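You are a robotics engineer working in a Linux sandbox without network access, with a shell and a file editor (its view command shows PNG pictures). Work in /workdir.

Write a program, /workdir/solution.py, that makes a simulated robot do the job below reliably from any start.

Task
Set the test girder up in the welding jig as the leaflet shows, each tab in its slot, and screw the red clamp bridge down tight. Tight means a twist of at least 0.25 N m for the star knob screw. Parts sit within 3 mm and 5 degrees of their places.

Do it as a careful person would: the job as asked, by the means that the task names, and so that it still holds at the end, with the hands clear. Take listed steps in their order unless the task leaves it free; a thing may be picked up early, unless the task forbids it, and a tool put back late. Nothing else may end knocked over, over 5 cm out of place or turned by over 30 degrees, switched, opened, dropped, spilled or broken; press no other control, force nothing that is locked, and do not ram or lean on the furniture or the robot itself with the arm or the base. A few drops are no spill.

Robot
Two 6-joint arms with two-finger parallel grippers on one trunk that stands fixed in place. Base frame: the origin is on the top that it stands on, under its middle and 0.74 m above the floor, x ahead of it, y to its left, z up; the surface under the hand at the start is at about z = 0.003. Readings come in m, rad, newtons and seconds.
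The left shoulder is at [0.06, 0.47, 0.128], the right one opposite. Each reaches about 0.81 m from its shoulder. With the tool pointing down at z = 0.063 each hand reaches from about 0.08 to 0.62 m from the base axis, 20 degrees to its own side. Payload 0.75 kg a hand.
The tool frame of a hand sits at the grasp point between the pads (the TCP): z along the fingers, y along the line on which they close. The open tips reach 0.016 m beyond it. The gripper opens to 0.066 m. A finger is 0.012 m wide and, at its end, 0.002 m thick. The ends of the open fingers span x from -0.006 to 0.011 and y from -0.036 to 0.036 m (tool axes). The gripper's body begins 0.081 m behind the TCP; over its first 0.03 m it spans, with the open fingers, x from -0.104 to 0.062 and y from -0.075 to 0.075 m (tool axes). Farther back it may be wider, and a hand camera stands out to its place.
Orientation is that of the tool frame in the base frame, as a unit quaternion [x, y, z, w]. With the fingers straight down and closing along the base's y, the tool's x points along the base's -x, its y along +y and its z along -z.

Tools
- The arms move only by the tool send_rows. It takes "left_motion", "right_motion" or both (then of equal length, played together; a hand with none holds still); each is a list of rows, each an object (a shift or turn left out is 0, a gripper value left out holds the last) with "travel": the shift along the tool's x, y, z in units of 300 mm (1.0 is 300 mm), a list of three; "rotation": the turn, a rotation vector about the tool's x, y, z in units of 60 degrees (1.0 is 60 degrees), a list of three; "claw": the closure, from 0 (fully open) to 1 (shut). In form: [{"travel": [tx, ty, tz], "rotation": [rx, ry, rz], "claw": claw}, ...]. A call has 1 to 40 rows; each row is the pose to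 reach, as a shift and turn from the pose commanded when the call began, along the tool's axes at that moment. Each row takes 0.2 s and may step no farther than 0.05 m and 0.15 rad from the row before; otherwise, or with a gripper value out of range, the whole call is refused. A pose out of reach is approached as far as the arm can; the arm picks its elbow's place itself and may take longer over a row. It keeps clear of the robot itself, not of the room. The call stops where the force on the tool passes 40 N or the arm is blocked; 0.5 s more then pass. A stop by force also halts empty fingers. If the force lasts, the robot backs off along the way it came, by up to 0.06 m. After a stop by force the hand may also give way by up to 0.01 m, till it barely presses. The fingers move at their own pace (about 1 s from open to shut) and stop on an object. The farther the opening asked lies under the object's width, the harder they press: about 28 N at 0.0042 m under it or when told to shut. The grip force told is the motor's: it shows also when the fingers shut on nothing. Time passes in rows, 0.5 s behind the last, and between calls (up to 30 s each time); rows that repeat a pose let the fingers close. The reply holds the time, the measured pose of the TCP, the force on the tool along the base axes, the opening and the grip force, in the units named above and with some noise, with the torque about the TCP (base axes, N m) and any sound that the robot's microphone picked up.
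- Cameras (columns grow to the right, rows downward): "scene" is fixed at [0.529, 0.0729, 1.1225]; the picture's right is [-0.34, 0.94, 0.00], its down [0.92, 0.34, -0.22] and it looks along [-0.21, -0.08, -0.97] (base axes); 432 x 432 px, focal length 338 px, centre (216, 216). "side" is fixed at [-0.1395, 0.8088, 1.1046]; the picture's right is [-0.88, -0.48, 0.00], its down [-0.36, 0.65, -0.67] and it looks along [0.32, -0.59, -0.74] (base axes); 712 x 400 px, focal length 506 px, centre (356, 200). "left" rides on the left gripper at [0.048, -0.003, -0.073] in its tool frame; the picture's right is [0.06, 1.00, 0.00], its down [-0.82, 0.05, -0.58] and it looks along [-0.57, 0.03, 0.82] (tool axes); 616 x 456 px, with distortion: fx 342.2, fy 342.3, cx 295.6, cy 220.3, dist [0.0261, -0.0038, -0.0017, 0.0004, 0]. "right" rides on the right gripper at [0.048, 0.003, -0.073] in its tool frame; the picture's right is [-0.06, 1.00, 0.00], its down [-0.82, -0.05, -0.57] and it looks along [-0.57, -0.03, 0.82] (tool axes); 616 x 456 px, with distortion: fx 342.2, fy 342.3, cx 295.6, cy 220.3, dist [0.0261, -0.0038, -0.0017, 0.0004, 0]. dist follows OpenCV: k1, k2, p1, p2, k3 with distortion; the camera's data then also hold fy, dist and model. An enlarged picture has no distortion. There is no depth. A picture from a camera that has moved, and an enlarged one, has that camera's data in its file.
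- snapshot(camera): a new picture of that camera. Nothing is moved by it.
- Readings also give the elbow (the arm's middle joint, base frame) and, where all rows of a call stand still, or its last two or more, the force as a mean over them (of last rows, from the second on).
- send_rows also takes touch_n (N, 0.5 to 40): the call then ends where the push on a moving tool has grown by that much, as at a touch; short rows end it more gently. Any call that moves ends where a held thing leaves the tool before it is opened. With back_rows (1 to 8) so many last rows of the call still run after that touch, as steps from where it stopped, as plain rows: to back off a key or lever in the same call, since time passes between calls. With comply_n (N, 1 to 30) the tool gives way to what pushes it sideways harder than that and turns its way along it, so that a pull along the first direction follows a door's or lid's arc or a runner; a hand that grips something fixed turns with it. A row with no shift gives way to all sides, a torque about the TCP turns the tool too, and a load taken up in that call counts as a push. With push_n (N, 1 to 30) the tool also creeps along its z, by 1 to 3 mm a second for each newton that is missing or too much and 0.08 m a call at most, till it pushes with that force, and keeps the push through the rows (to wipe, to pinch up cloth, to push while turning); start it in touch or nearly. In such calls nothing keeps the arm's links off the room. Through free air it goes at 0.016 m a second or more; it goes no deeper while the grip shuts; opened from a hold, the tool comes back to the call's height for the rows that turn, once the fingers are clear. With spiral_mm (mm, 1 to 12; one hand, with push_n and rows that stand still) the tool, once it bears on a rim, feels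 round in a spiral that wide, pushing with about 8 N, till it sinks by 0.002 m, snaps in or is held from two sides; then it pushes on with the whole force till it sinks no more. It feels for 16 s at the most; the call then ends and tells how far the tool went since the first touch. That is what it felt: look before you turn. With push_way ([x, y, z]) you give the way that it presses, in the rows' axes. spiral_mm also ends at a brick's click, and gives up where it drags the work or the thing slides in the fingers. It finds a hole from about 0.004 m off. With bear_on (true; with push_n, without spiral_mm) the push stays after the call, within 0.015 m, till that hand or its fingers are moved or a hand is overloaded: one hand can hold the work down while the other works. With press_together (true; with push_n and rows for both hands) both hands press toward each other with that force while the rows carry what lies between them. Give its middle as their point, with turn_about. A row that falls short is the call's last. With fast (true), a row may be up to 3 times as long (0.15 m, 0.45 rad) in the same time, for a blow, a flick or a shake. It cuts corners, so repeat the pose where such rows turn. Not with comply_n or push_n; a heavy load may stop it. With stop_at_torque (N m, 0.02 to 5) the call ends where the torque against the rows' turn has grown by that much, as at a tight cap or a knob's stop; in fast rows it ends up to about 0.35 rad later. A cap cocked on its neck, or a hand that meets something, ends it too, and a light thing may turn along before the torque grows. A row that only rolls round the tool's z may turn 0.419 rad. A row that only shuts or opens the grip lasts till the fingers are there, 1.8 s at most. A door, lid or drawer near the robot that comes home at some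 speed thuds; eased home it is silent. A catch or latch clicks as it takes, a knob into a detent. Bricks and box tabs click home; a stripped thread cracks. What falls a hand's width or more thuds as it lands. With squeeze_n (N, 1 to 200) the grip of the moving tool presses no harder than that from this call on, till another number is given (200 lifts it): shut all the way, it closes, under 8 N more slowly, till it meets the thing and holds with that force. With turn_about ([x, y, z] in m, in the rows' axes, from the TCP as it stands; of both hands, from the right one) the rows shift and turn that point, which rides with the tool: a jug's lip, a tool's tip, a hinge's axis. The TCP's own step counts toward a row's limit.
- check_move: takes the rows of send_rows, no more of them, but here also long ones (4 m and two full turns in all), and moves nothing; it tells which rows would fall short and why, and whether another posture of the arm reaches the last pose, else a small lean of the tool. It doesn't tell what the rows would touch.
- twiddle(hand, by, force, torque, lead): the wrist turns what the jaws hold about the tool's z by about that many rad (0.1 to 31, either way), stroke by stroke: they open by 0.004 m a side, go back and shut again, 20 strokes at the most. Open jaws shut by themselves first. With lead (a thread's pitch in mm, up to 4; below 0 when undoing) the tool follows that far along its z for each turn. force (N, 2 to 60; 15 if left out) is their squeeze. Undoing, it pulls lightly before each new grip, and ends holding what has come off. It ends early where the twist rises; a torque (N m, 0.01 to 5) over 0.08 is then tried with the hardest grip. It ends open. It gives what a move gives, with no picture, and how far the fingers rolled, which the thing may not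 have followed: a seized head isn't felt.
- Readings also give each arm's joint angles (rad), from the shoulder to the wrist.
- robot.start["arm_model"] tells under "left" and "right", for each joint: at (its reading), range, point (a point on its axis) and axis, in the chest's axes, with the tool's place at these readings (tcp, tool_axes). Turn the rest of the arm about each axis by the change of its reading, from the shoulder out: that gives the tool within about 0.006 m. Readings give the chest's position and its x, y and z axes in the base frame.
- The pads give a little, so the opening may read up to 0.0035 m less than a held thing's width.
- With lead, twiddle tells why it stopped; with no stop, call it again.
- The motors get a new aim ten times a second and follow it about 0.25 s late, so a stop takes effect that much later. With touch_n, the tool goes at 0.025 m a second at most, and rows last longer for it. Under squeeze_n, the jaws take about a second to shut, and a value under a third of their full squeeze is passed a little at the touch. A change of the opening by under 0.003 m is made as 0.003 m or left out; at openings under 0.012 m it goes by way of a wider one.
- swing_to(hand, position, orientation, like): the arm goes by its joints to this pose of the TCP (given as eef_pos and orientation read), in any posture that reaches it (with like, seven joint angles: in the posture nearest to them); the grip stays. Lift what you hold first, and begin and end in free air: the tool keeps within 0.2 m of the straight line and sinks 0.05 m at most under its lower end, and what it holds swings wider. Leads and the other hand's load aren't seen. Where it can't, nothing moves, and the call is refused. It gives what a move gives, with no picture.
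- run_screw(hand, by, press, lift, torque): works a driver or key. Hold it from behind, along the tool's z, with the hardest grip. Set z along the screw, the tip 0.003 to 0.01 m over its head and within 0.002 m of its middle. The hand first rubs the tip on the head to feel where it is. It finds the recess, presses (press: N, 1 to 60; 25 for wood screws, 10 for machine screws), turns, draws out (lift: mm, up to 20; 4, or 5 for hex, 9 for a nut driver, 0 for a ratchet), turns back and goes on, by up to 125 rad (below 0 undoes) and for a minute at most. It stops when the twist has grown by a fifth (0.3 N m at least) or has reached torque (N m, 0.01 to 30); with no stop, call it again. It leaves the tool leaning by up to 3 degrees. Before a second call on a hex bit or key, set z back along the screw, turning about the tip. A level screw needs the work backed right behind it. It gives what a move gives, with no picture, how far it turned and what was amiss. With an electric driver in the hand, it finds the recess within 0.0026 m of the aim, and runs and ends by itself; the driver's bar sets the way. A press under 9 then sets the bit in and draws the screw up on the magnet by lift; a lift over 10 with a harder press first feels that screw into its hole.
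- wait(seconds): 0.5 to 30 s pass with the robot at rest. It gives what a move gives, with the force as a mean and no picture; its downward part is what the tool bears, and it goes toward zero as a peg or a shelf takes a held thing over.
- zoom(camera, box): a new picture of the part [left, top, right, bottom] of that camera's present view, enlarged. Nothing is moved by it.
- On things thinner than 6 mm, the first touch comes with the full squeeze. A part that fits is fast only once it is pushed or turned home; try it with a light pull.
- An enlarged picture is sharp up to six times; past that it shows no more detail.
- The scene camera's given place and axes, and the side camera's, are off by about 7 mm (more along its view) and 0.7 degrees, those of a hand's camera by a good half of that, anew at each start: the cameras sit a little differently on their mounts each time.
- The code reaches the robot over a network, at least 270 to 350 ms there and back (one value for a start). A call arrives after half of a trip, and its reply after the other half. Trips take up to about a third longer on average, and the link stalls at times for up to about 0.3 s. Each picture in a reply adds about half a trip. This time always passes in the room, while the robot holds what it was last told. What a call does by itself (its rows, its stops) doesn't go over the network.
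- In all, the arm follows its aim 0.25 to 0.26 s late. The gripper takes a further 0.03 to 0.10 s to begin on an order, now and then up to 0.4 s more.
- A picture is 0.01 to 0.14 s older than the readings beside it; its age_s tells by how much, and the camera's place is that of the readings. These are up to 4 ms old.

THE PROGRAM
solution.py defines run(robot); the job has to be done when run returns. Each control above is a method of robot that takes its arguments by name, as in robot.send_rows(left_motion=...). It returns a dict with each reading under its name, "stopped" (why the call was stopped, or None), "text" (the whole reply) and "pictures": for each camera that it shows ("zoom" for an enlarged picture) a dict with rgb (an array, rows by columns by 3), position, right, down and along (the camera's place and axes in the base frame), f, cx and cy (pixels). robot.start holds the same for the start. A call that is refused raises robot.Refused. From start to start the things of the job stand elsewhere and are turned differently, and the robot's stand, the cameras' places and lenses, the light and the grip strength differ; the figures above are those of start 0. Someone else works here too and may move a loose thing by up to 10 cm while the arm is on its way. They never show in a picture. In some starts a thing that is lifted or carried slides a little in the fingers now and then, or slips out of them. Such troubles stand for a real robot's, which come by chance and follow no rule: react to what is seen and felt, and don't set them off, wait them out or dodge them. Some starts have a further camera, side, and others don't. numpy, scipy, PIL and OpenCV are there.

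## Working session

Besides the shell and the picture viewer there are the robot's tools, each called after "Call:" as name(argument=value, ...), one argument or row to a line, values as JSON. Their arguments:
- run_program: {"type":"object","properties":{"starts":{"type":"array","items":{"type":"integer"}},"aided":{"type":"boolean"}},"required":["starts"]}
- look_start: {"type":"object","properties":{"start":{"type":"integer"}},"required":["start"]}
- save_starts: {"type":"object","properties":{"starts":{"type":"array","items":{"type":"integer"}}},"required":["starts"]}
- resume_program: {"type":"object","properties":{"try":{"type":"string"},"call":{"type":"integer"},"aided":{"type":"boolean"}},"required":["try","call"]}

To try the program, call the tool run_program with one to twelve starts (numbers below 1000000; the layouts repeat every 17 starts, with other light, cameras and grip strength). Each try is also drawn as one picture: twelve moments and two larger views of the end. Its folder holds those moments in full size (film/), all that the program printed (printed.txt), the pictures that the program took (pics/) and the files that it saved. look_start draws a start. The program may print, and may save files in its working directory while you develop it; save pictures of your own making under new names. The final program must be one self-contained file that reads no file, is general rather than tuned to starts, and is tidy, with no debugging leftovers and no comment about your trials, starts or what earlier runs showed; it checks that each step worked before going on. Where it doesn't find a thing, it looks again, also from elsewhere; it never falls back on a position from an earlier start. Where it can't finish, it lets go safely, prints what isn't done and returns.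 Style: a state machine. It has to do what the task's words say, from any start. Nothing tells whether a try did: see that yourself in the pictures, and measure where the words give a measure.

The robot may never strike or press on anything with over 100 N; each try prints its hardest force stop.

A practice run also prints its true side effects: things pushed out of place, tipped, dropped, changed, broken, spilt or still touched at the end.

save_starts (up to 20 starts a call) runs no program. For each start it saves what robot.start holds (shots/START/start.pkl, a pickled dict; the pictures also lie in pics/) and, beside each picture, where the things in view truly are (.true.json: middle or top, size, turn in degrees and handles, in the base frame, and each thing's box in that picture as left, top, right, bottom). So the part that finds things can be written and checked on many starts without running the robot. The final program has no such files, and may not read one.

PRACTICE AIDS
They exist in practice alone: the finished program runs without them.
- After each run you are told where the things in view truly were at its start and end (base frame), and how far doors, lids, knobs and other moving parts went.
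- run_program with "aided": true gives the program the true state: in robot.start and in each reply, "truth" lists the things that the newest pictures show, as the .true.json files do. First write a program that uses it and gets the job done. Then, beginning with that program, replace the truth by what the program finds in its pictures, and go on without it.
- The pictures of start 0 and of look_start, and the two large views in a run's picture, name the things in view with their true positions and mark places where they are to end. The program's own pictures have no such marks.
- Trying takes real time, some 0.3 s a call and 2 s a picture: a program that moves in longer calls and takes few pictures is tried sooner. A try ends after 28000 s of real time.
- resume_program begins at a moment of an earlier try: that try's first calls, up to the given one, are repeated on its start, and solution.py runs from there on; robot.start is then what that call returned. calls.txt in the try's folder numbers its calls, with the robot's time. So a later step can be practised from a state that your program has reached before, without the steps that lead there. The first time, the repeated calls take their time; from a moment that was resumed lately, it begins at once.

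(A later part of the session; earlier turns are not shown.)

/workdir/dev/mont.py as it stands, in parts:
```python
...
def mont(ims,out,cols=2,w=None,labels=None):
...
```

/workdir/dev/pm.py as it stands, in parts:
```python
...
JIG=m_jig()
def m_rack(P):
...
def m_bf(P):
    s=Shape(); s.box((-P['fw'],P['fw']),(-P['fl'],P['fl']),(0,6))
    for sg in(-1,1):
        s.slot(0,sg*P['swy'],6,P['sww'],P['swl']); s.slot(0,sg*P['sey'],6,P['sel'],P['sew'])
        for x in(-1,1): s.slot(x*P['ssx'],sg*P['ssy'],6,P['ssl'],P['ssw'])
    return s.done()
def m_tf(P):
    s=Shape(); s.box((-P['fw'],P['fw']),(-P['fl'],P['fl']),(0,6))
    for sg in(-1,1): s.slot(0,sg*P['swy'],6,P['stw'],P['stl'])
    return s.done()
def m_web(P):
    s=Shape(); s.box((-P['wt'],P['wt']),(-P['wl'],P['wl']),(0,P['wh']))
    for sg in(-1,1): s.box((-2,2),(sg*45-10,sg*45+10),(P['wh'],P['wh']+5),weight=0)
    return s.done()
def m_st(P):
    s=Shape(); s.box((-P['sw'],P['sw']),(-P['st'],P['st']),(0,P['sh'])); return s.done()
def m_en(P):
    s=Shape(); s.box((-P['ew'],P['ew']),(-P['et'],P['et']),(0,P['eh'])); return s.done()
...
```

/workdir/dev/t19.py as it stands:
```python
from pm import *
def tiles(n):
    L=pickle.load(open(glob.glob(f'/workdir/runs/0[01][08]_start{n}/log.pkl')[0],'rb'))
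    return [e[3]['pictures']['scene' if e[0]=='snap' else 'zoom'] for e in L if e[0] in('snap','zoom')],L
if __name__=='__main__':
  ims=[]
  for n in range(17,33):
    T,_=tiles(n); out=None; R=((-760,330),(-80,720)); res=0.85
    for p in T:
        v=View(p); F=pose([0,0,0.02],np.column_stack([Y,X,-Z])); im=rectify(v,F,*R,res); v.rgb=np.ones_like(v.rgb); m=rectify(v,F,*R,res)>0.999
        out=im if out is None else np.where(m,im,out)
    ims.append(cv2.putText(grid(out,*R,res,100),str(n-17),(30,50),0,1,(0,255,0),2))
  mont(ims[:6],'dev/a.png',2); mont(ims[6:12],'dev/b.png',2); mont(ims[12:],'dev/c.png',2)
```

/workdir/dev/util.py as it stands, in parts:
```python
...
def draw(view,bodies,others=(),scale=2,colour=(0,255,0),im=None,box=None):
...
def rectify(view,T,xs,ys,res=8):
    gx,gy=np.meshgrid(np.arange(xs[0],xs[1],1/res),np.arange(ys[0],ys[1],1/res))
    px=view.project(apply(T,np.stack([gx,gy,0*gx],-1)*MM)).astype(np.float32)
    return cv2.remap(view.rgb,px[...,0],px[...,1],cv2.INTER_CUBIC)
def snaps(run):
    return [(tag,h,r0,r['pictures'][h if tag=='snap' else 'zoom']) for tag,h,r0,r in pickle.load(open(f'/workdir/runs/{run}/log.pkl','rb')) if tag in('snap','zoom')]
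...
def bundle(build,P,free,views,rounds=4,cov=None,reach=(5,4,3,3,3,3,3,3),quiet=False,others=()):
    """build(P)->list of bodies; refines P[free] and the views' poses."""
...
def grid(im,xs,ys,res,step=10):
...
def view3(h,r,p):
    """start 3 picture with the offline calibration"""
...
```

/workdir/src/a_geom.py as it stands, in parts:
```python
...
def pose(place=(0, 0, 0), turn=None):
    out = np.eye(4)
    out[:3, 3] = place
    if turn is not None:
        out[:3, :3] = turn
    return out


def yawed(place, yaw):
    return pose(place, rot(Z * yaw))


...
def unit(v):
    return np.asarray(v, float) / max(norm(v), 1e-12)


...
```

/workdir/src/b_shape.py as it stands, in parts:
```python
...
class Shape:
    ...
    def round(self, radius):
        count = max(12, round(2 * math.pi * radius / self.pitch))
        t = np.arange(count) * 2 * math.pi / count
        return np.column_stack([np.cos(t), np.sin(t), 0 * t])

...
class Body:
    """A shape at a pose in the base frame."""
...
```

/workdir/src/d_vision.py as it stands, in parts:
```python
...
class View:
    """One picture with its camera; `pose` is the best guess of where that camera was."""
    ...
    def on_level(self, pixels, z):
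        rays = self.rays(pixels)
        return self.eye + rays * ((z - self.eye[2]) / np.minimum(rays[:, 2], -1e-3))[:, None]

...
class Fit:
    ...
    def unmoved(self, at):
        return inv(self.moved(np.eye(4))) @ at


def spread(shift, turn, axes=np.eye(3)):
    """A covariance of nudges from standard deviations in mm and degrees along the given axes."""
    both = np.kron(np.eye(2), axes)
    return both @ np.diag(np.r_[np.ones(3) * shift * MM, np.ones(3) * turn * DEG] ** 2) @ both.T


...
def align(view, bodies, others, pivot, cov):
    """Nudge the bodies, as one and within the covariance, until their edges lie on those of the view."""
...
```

View /workdir/dev/a.png

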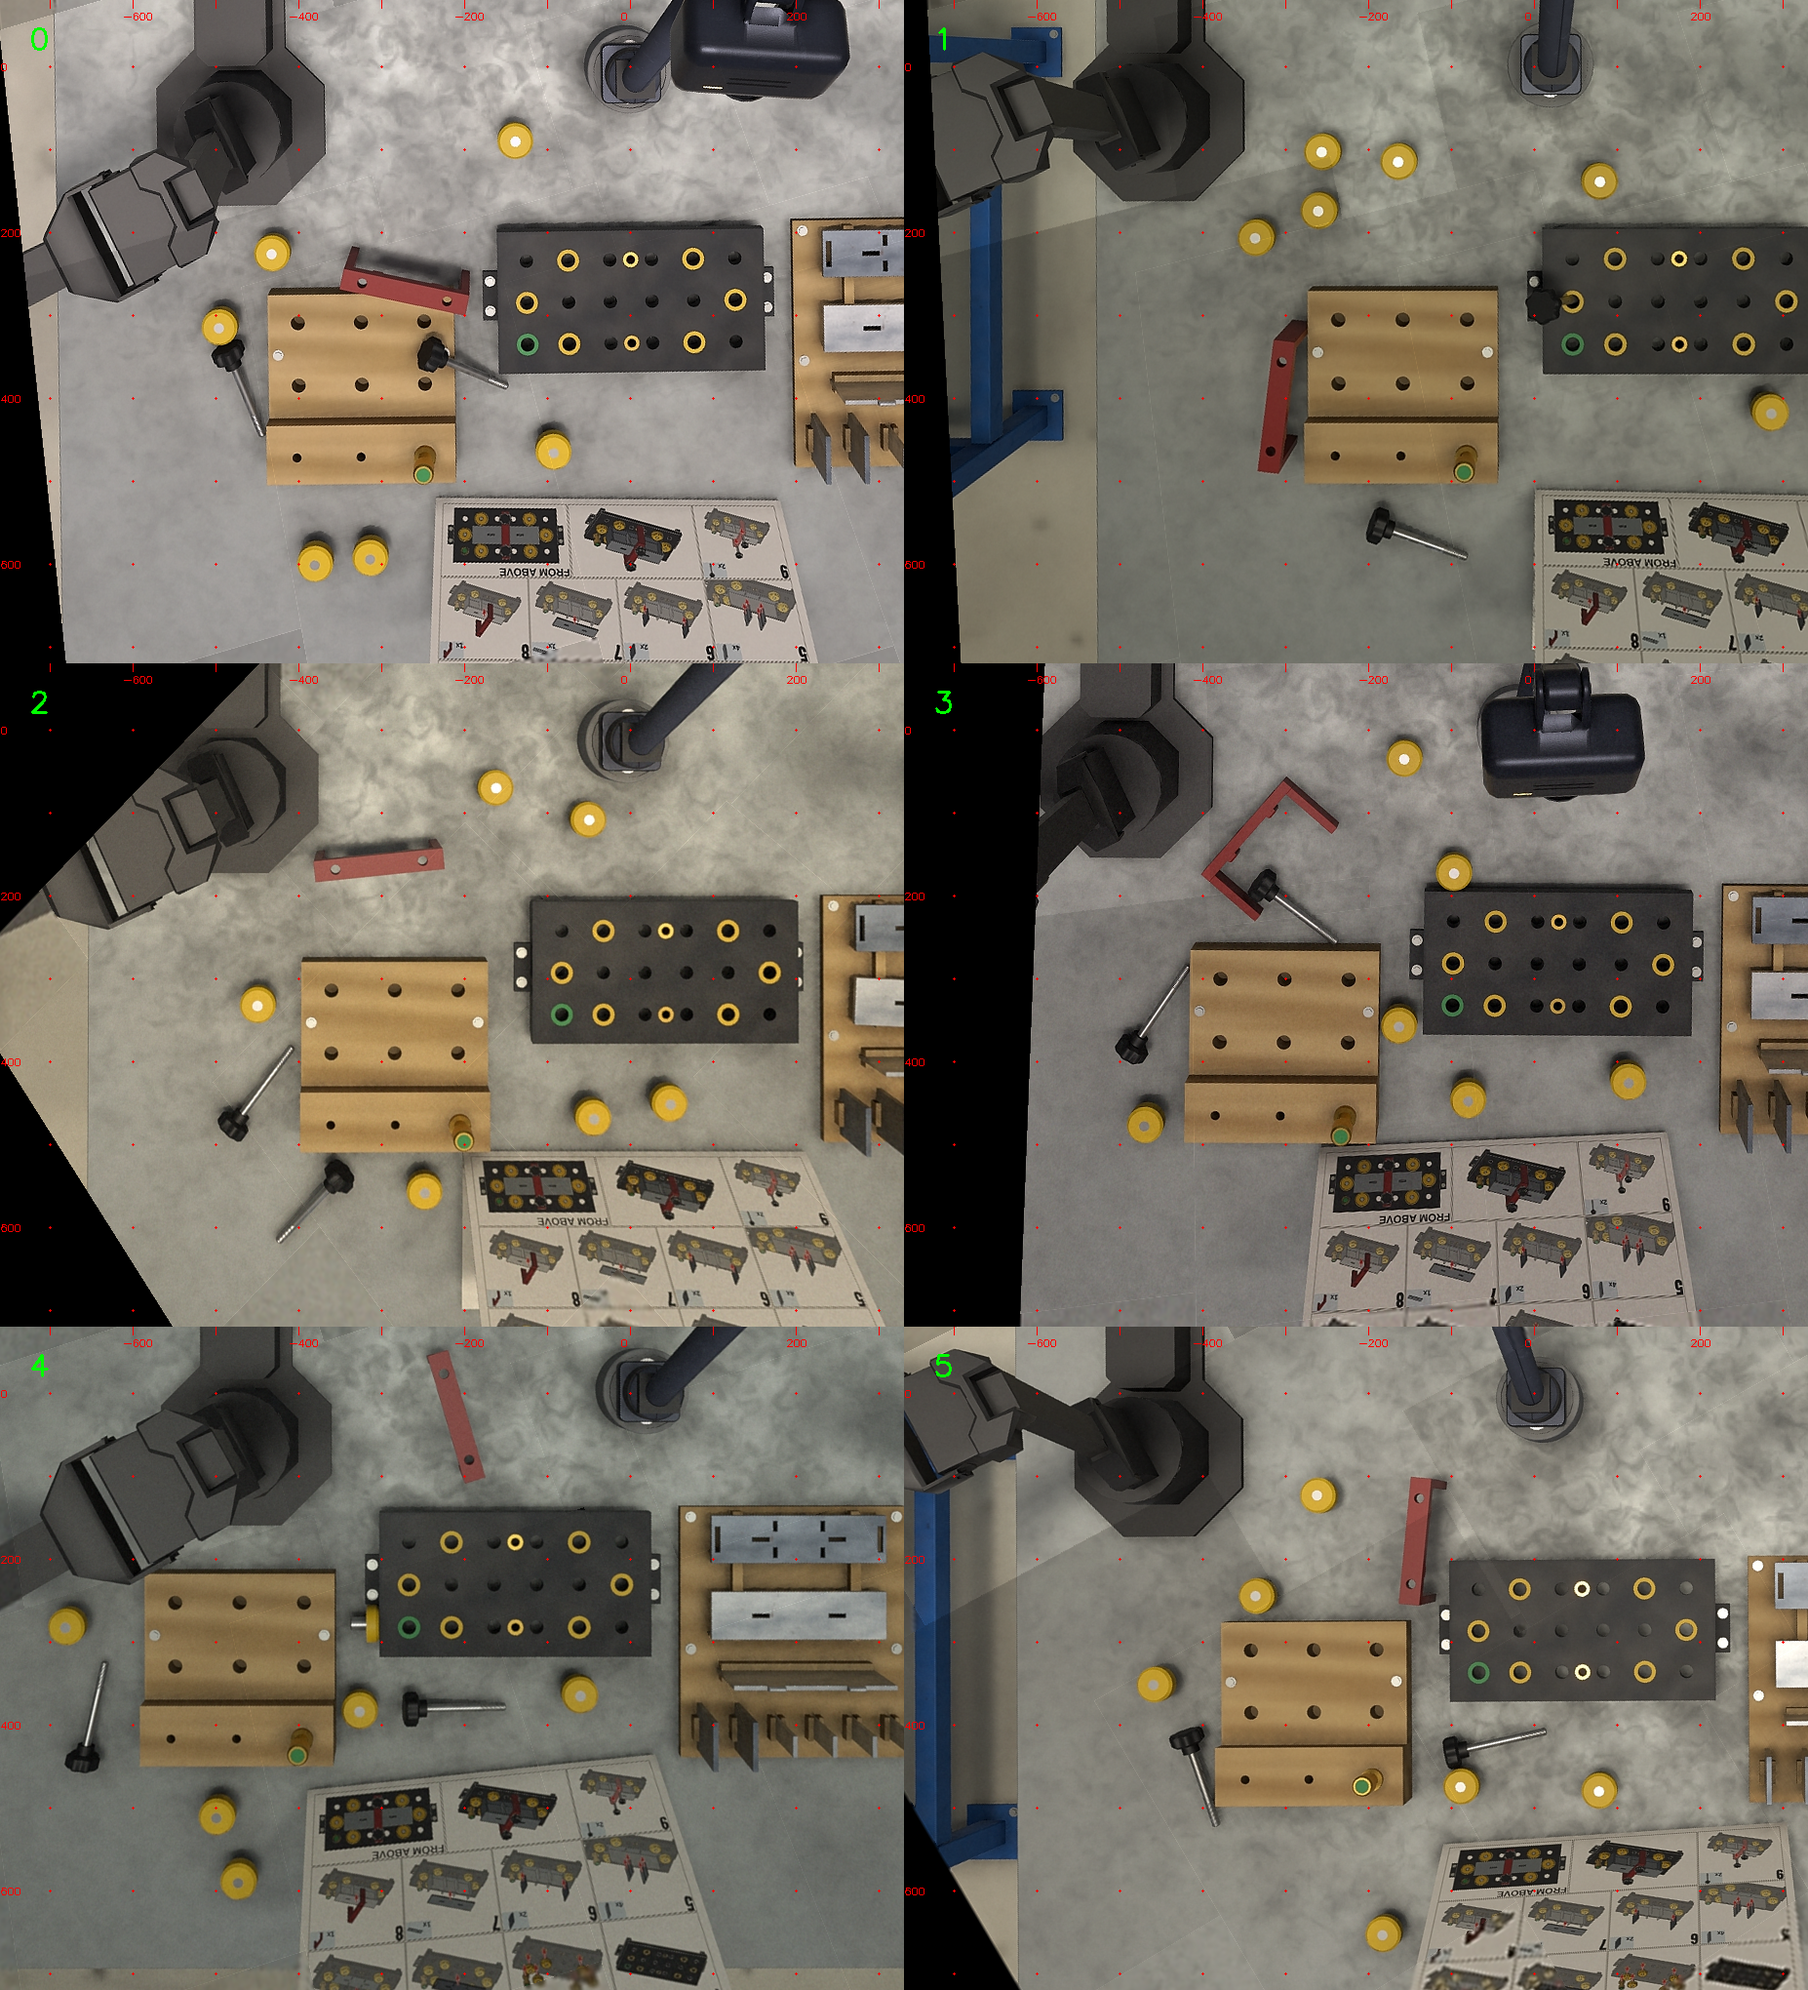

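View /workdir/dev/b.png

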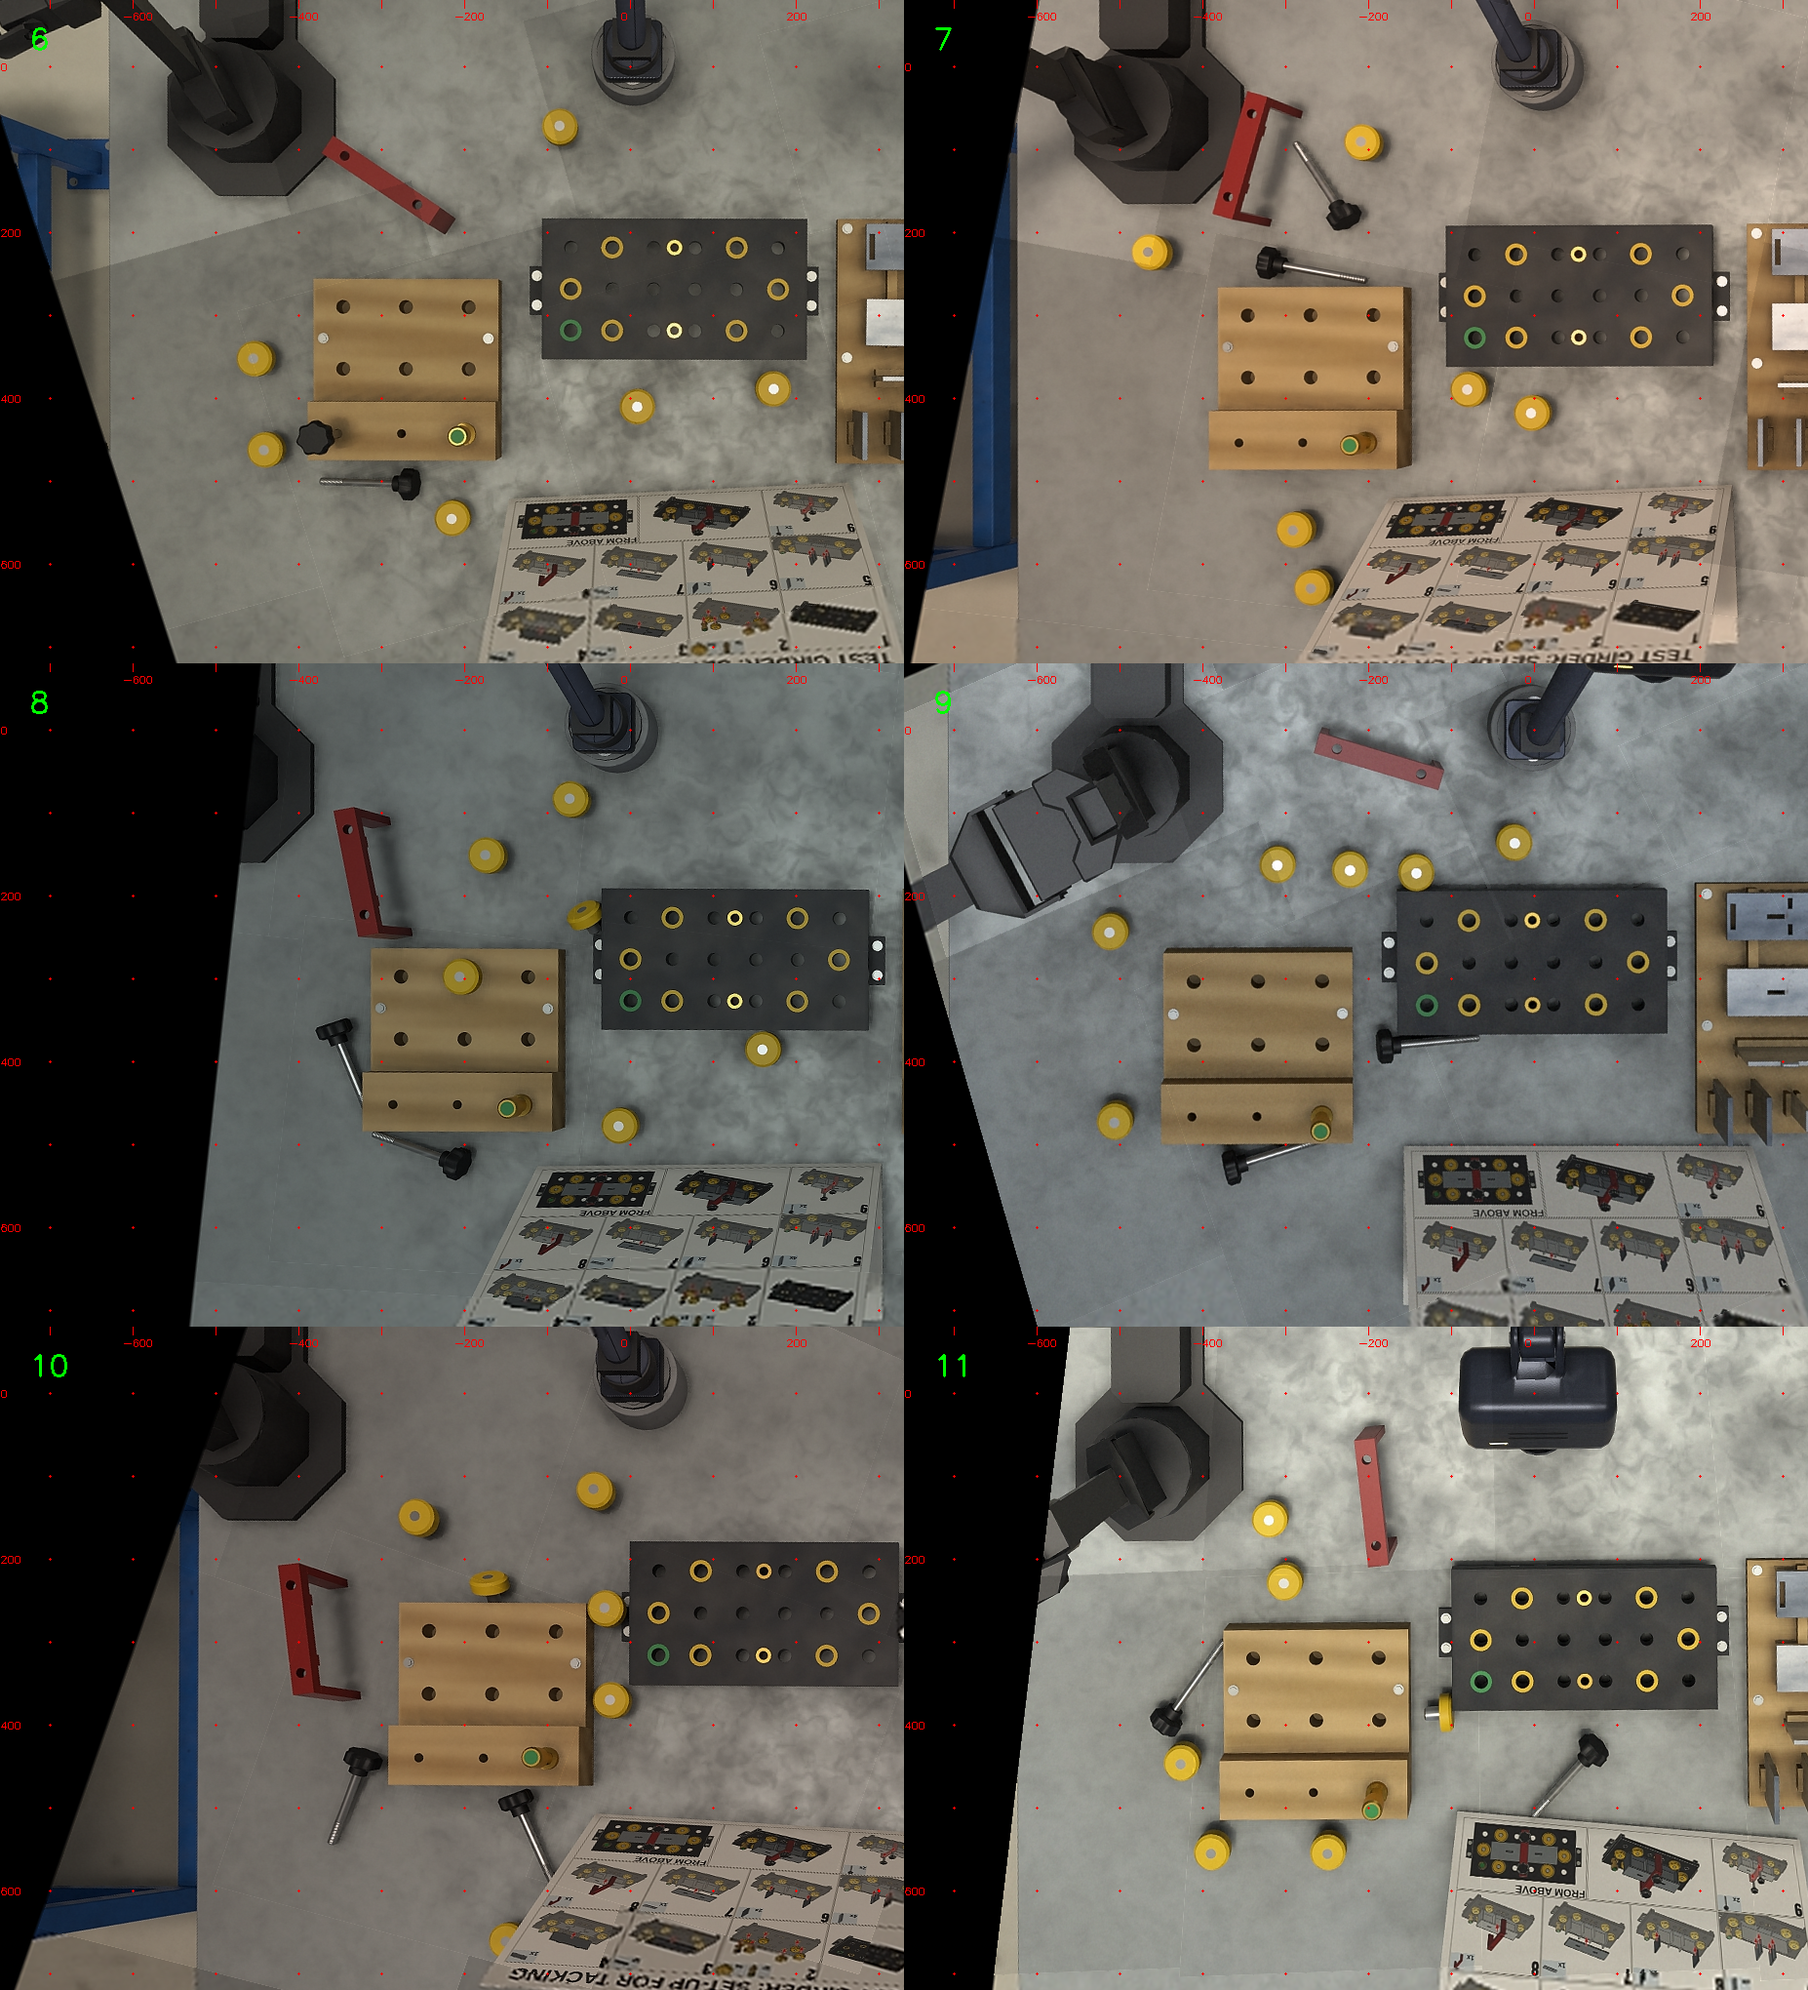

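View /workdir/dev/c.png

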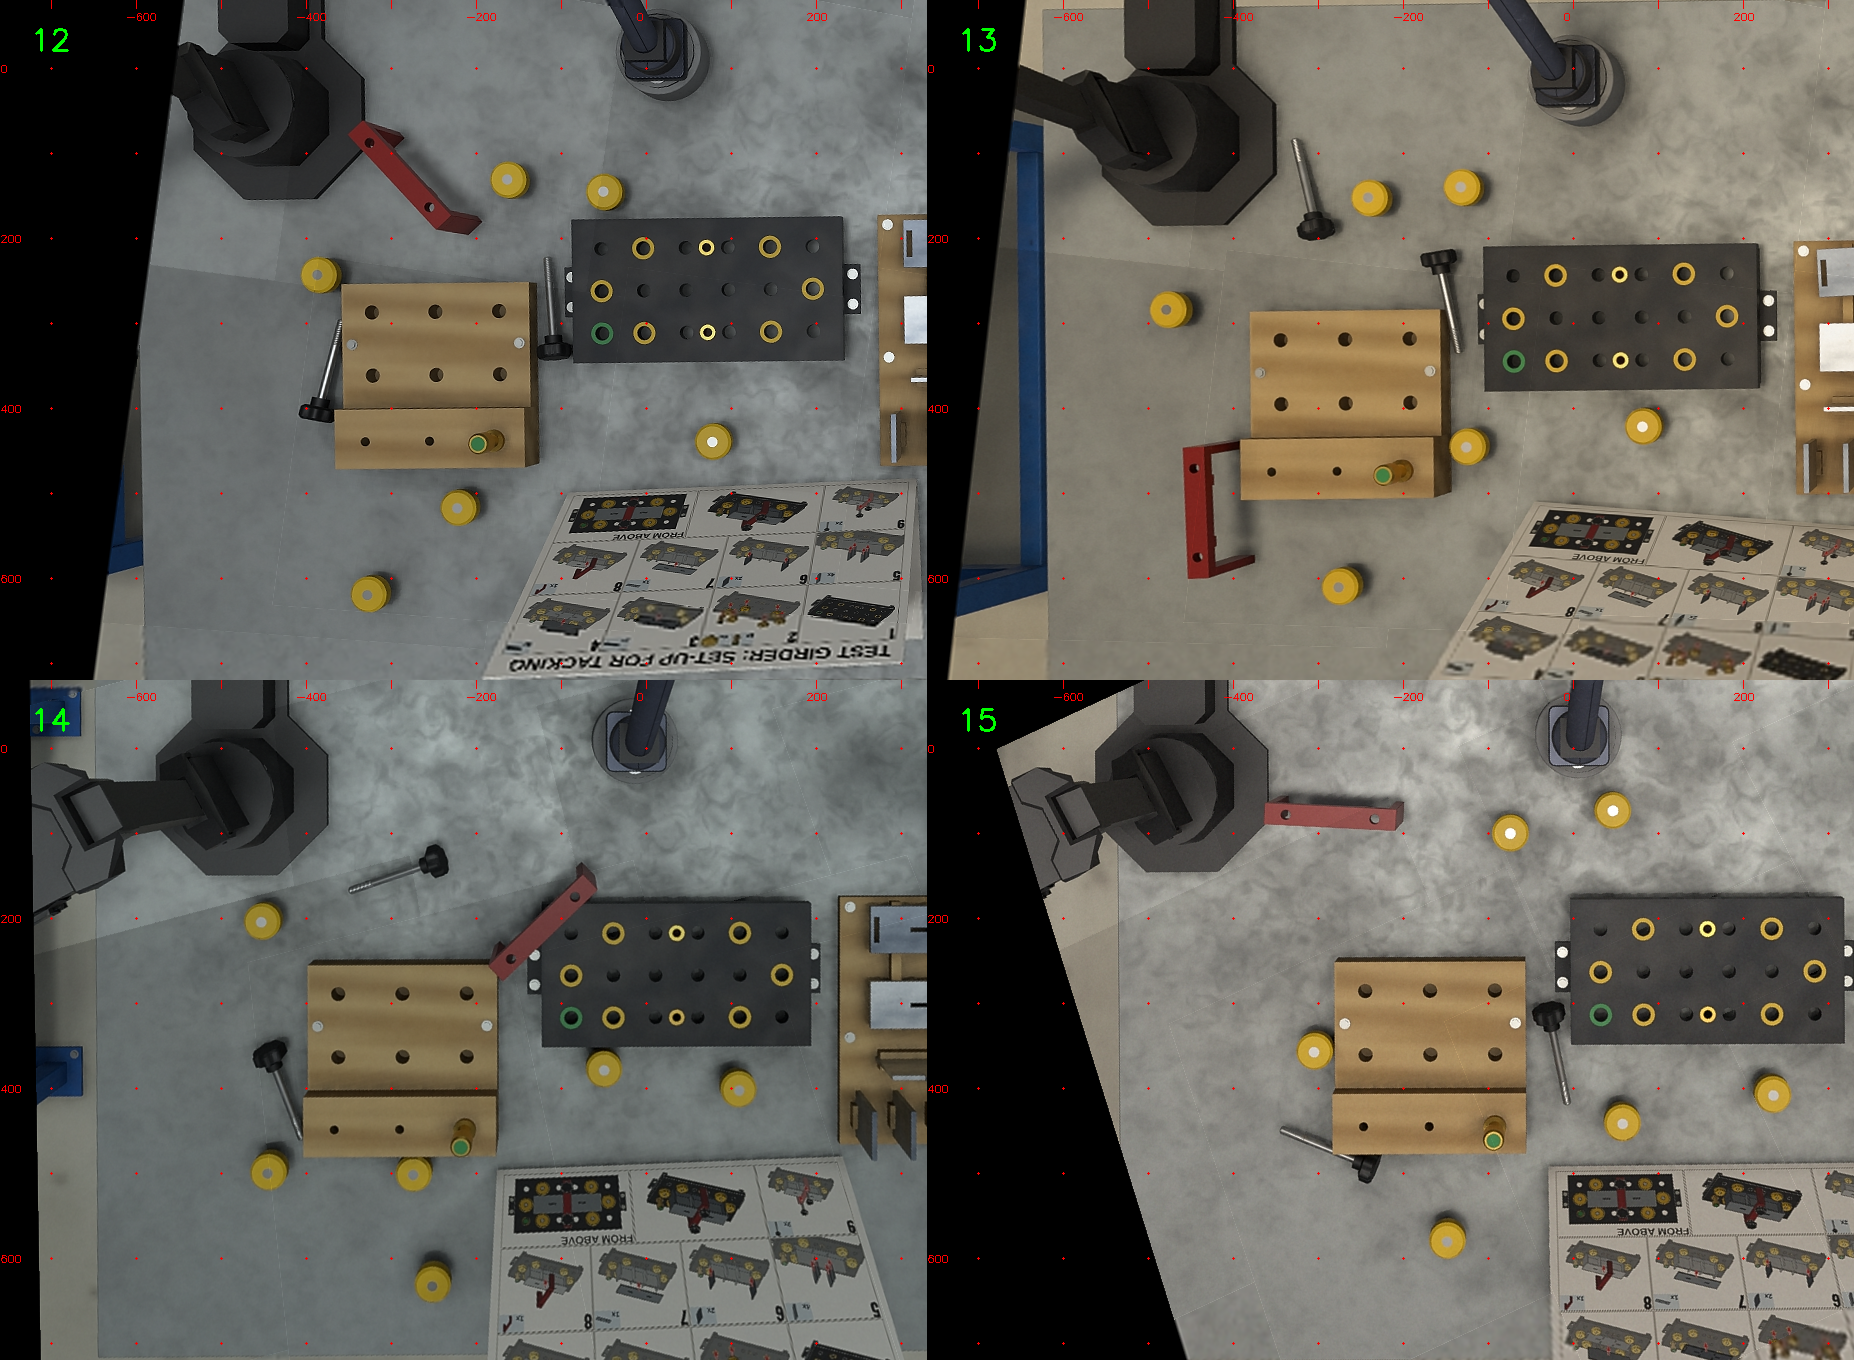

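```bash
cd /workdir; cat > dev/t20.py <<'E'
from pm import *
from t19 import tiles
P=dict(pickle.load(open('dev/P1.pkl','rb')))
print({k:round(v,1) for k,v in P.items() if k in 'jx jy jz rx0 rx1 ry lx0 lx1 ly0 ly1 wx1 wy wz hx hy1 hz bx0 bx1 by br x2 x3 x4'.split()})
S=snaps('006_start3'); V=[view3(*S[i][1:]) for i in list(range(38,46))]
P.update(fw=28,fl=103)
o=np.array([0.226,0.385,0]); at=lambda x,y,z:pose(o+np.array([x,y,z])*MM)
B=[Body(JIG,pose([.278,.05,.03])),Body(m_bf(P),at(0,0,20)),Body(m_tf(P),at(89.5,0,20))]
for v in V:
    v.pose=pose([.0014,.001,0])@v.pose
    f=align(v,B,[],v.tool[:3,3],spread(2,0.25)); v.pose=f.unmoved(v.pose); print(round(f.support,2),f.step[:3]*1000,f.step[3:]/DEG)
P.update(wt=2.5,wl=92.5,wh=60,sw=12,st=2.5,sh=59,ew=28,et=3,eh=60)
st,en=m_st(P),m_en(P)
B+=[Body(m_web(P),at(159,0,10))]+[Body(st,at(226,y,10)) for y in(-23,22,67,112)]+[Body(en,at(226,y,10)) for y in(-113,-68)]
ims=[draw(V[i],B,scale=1) for i in (0,2,4,5,6,7)]
T,_=tiles(20)
v=View(T[8]); v2=View(T[4])
mont(ims,'dev/a.png',3)
pickle.dump([v.pose for v in V],open('dev/V3.pkl','wb'))
E
python3 dev/t20.py
```

```text
{'rx0': np.float64(-43.2), 'rx1': np.float64(254.4), 'ry': np.float64(135.9), 'lx0': np.float64(-36.9), 'lx1': 128, 'ly0': np.float64(64.2), 'ly1': np.float64(75.8), 'wx1': np.float64(9.2), 'wy': np.float64(90.9), 'wz': np.float64(13.8), 'hx': np.float64(13.6), 'hy1': np.float64(8.8), 'hz': np.float64(18.2), 'bx0': np.float64(-29.9), 'bx1': np.float64(122.3), 'by': np.float64(120.8), 'br': np.float64(7.2), 'jx': np.float64(277.7), 'jy': np.float64(49.7), 'jz': np.float64(29.1), 'x2': np.float64(89.4), 'x3': np.float64(159.0), 'x4': np.float64(226.0)}
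0.71 [-1.17  0.13  0.2 ] [-0.05 -0.49  0.01]
0.72 [-0.56 -0.05 -0.27] [-0.03 -0.28  0.02]
0.84 [-0.04  0.15  0.21] [-0.02 -0.11 -0.01]
0.73 [ 0.61 -0.33 -0.01] [-0.01 -0.02 -0.02]
0.61 [ 0.32 -0.18  0.1 ] [-0.01 -0.01  0.02]
0.48 [ 0.78 -0.25  0.19] [-0.05  0.12 -0.14]
0.59 [ 0.54 -0.27  0.69] [-0.06  0.07  0.02]
0.76 [-0.48 -0.96  1.12] [ 0.21 -0.06 -0.01]
```

View /workdir/dev/a.png

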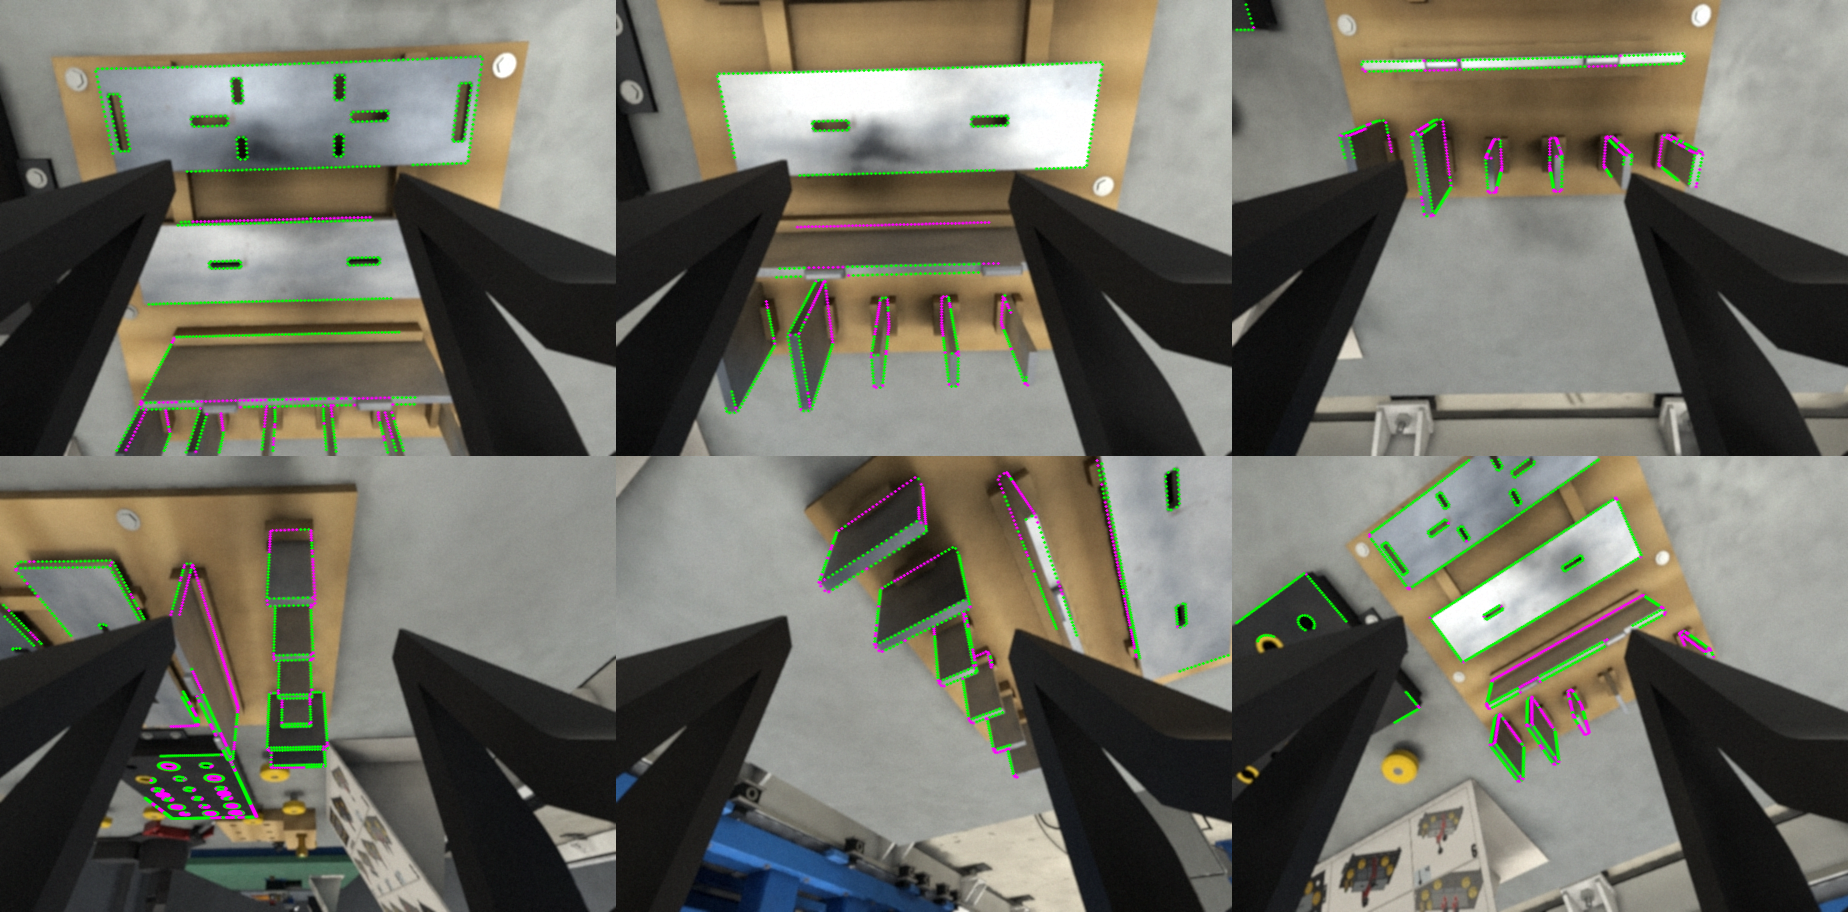

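```bash
cd /workdir; cat > dev/t21.py <<'E'
from pm import *
from t19 import tiles
P=dict(pickle.load(open('dev/P1.pkl','rb')))
S=snaps('006_start3'); V=[view3(*S[i][1:]) for i in list(range(38,46))]
for v,p in zip(V,pickle.load(open('dev/V3.pkl','rb'))): v.pose=p
o=np.array([0.226,0.385,0]); at=lambda x,y,z:pose(o+np.array([x,y,z])*MM)
for i,pts in ((0,[(53,57),(528,41),(76,79),(504,65),(133,312)]),(2,[(487,186)]),(4,[(115,24),(469,15),(130,196),(420,196)]),(5,[(357,33),(128,64)]),(6,[(188,51)])):
    print(i,((V[i].on_level(pts,.005)-o)*1000).round()[:,:2].tolist())
P.update(wt=2.5,wl=92.5,wh=60,sw=12,st=2.5,sh=59,ew=28,et=3,eh=60,fw=28,fl=103,rx0=-39,rx1=260,ry=136,bx0=-26,bx1=128,by=123,br=6.3,lx0=-31,lx1=120,x2=89.5,x3=159,x4=226,z3=10)
def build(P):
    st,en=m_st(P),m_en(P)
    return [Body(JIG,pose([.278,.05,.03])),Body(m_rack(P),at(0,0,0)),Body(m_bf(P),at(0,0,20)),Body(m_tf(P),at(P['x2'],0,20)),Body(m_web(P),at(P['x3'],0,10))]+\
      [Body(st,at(P['x4'],y,10)) for y in(-23,22,67,112)]+[Body(en,at(P['x4'],y,10)) for y in(-113,-68)]
bundle(build,P,'rx0 rx1 ry lx0 lx1 ly0 ly1 wx1 wy wz hx hy1 hz bx0 bx1 by br wh sh eh x2 x3 x4 sww swl sew sel ssl ssw'.split(),V,4,cov=spread(.5,0.1),reach=(6,4,3,3))
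# leaflet
S=snaps('006_start3'); v=view3(*S[62][1:]); print('leaflet')
T,_=tiles(20); v=View(T[0])
f=align(v,[Body(JIG,pose([.278,.05,.03]))],[],v.eye,spread(7,.6)); print(f.support); G=f.unmoved(v.pose)@inv(v.pose)
ims=[]
F=yawed([0.508,-0.013,0],2*DEG)@pose(turn=np.column_stack([-Y,-unit([157,0,252]),np.cross(-Y,-unit([157,0,252]))]))
for p in (T[0],T[6],T[7]):
    v=View(p); v.pose=G@v.pose; ims.append(grid(rectify(v,F,(-240,240),(-330,30),1.8),(-240,240),(-330,30),1.8,20))
d=pickle.load(open('shots/3/start.pkl','rb')); v=View(d['pictures']['side']); f=align(v,[Body(JIG,pose([.278,.05,.03])),Body(m_rack(P),at(0,0,0))],[],v.eye,spread(7,.6)); print(f.support); v.pose=f.unmoved(v.pose)
ims.append(grid(rectify(v,F,(-240,240),(-330,30),1.8),(-240,240),(-330,30),1.8,20))
mont(ims,'dev/a.png',2)
E
python3 dev/t21.py
```

```text
0 [[-37.0, -137.0], [-37.0, 138.0], [-25.0, -127.0], [-25.0, 127.0], [137.0, -123.0]]
2 [[135.0, 127.0]]
4 [[132.0, -125.0], [133.0, 126.0], [263.0, -145.0], [268.0, 110.0]]
5 [[264.0, 134.0], [130.0, 119.0]]
6 [[263.0, -135.0]]
rx0=-36.97(0.05) rx1=259.41(0.36) ry=137.78(0.05) lx0=-31.05(0.18) lx1=120.31(0.18) ly0=64.52(0.09) ly1=76.05(0.11) wx1=8.76(0.06) wy=91.59(0.18) wz=14.18(0.14) hx=13.68(0.08) hy1=8.71(0.07) hz=19.90(0.14) bx0=-24.81(0.15) bx1=125.87(0.54) by=126.11(0.18) br=6.42(0.11) wh=59.06(0.09) sh=58.39(0.12) eh=58.85(0.12) x2=89.57(0.04) x3=159.03(0.05) x4=225.96(0.06) sww=5.42(0.12) swl=20.75(0.25) sew=6.58(0.10) sel=30.95(0.22) ssl=12.67(0.17) ssw=5.45(0.10)
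support [0.53 0.52 0.49 0.42 0.4  0.39 0.42 0.55]
leaflet
0.7010875419494268
0.3503198716159961
```

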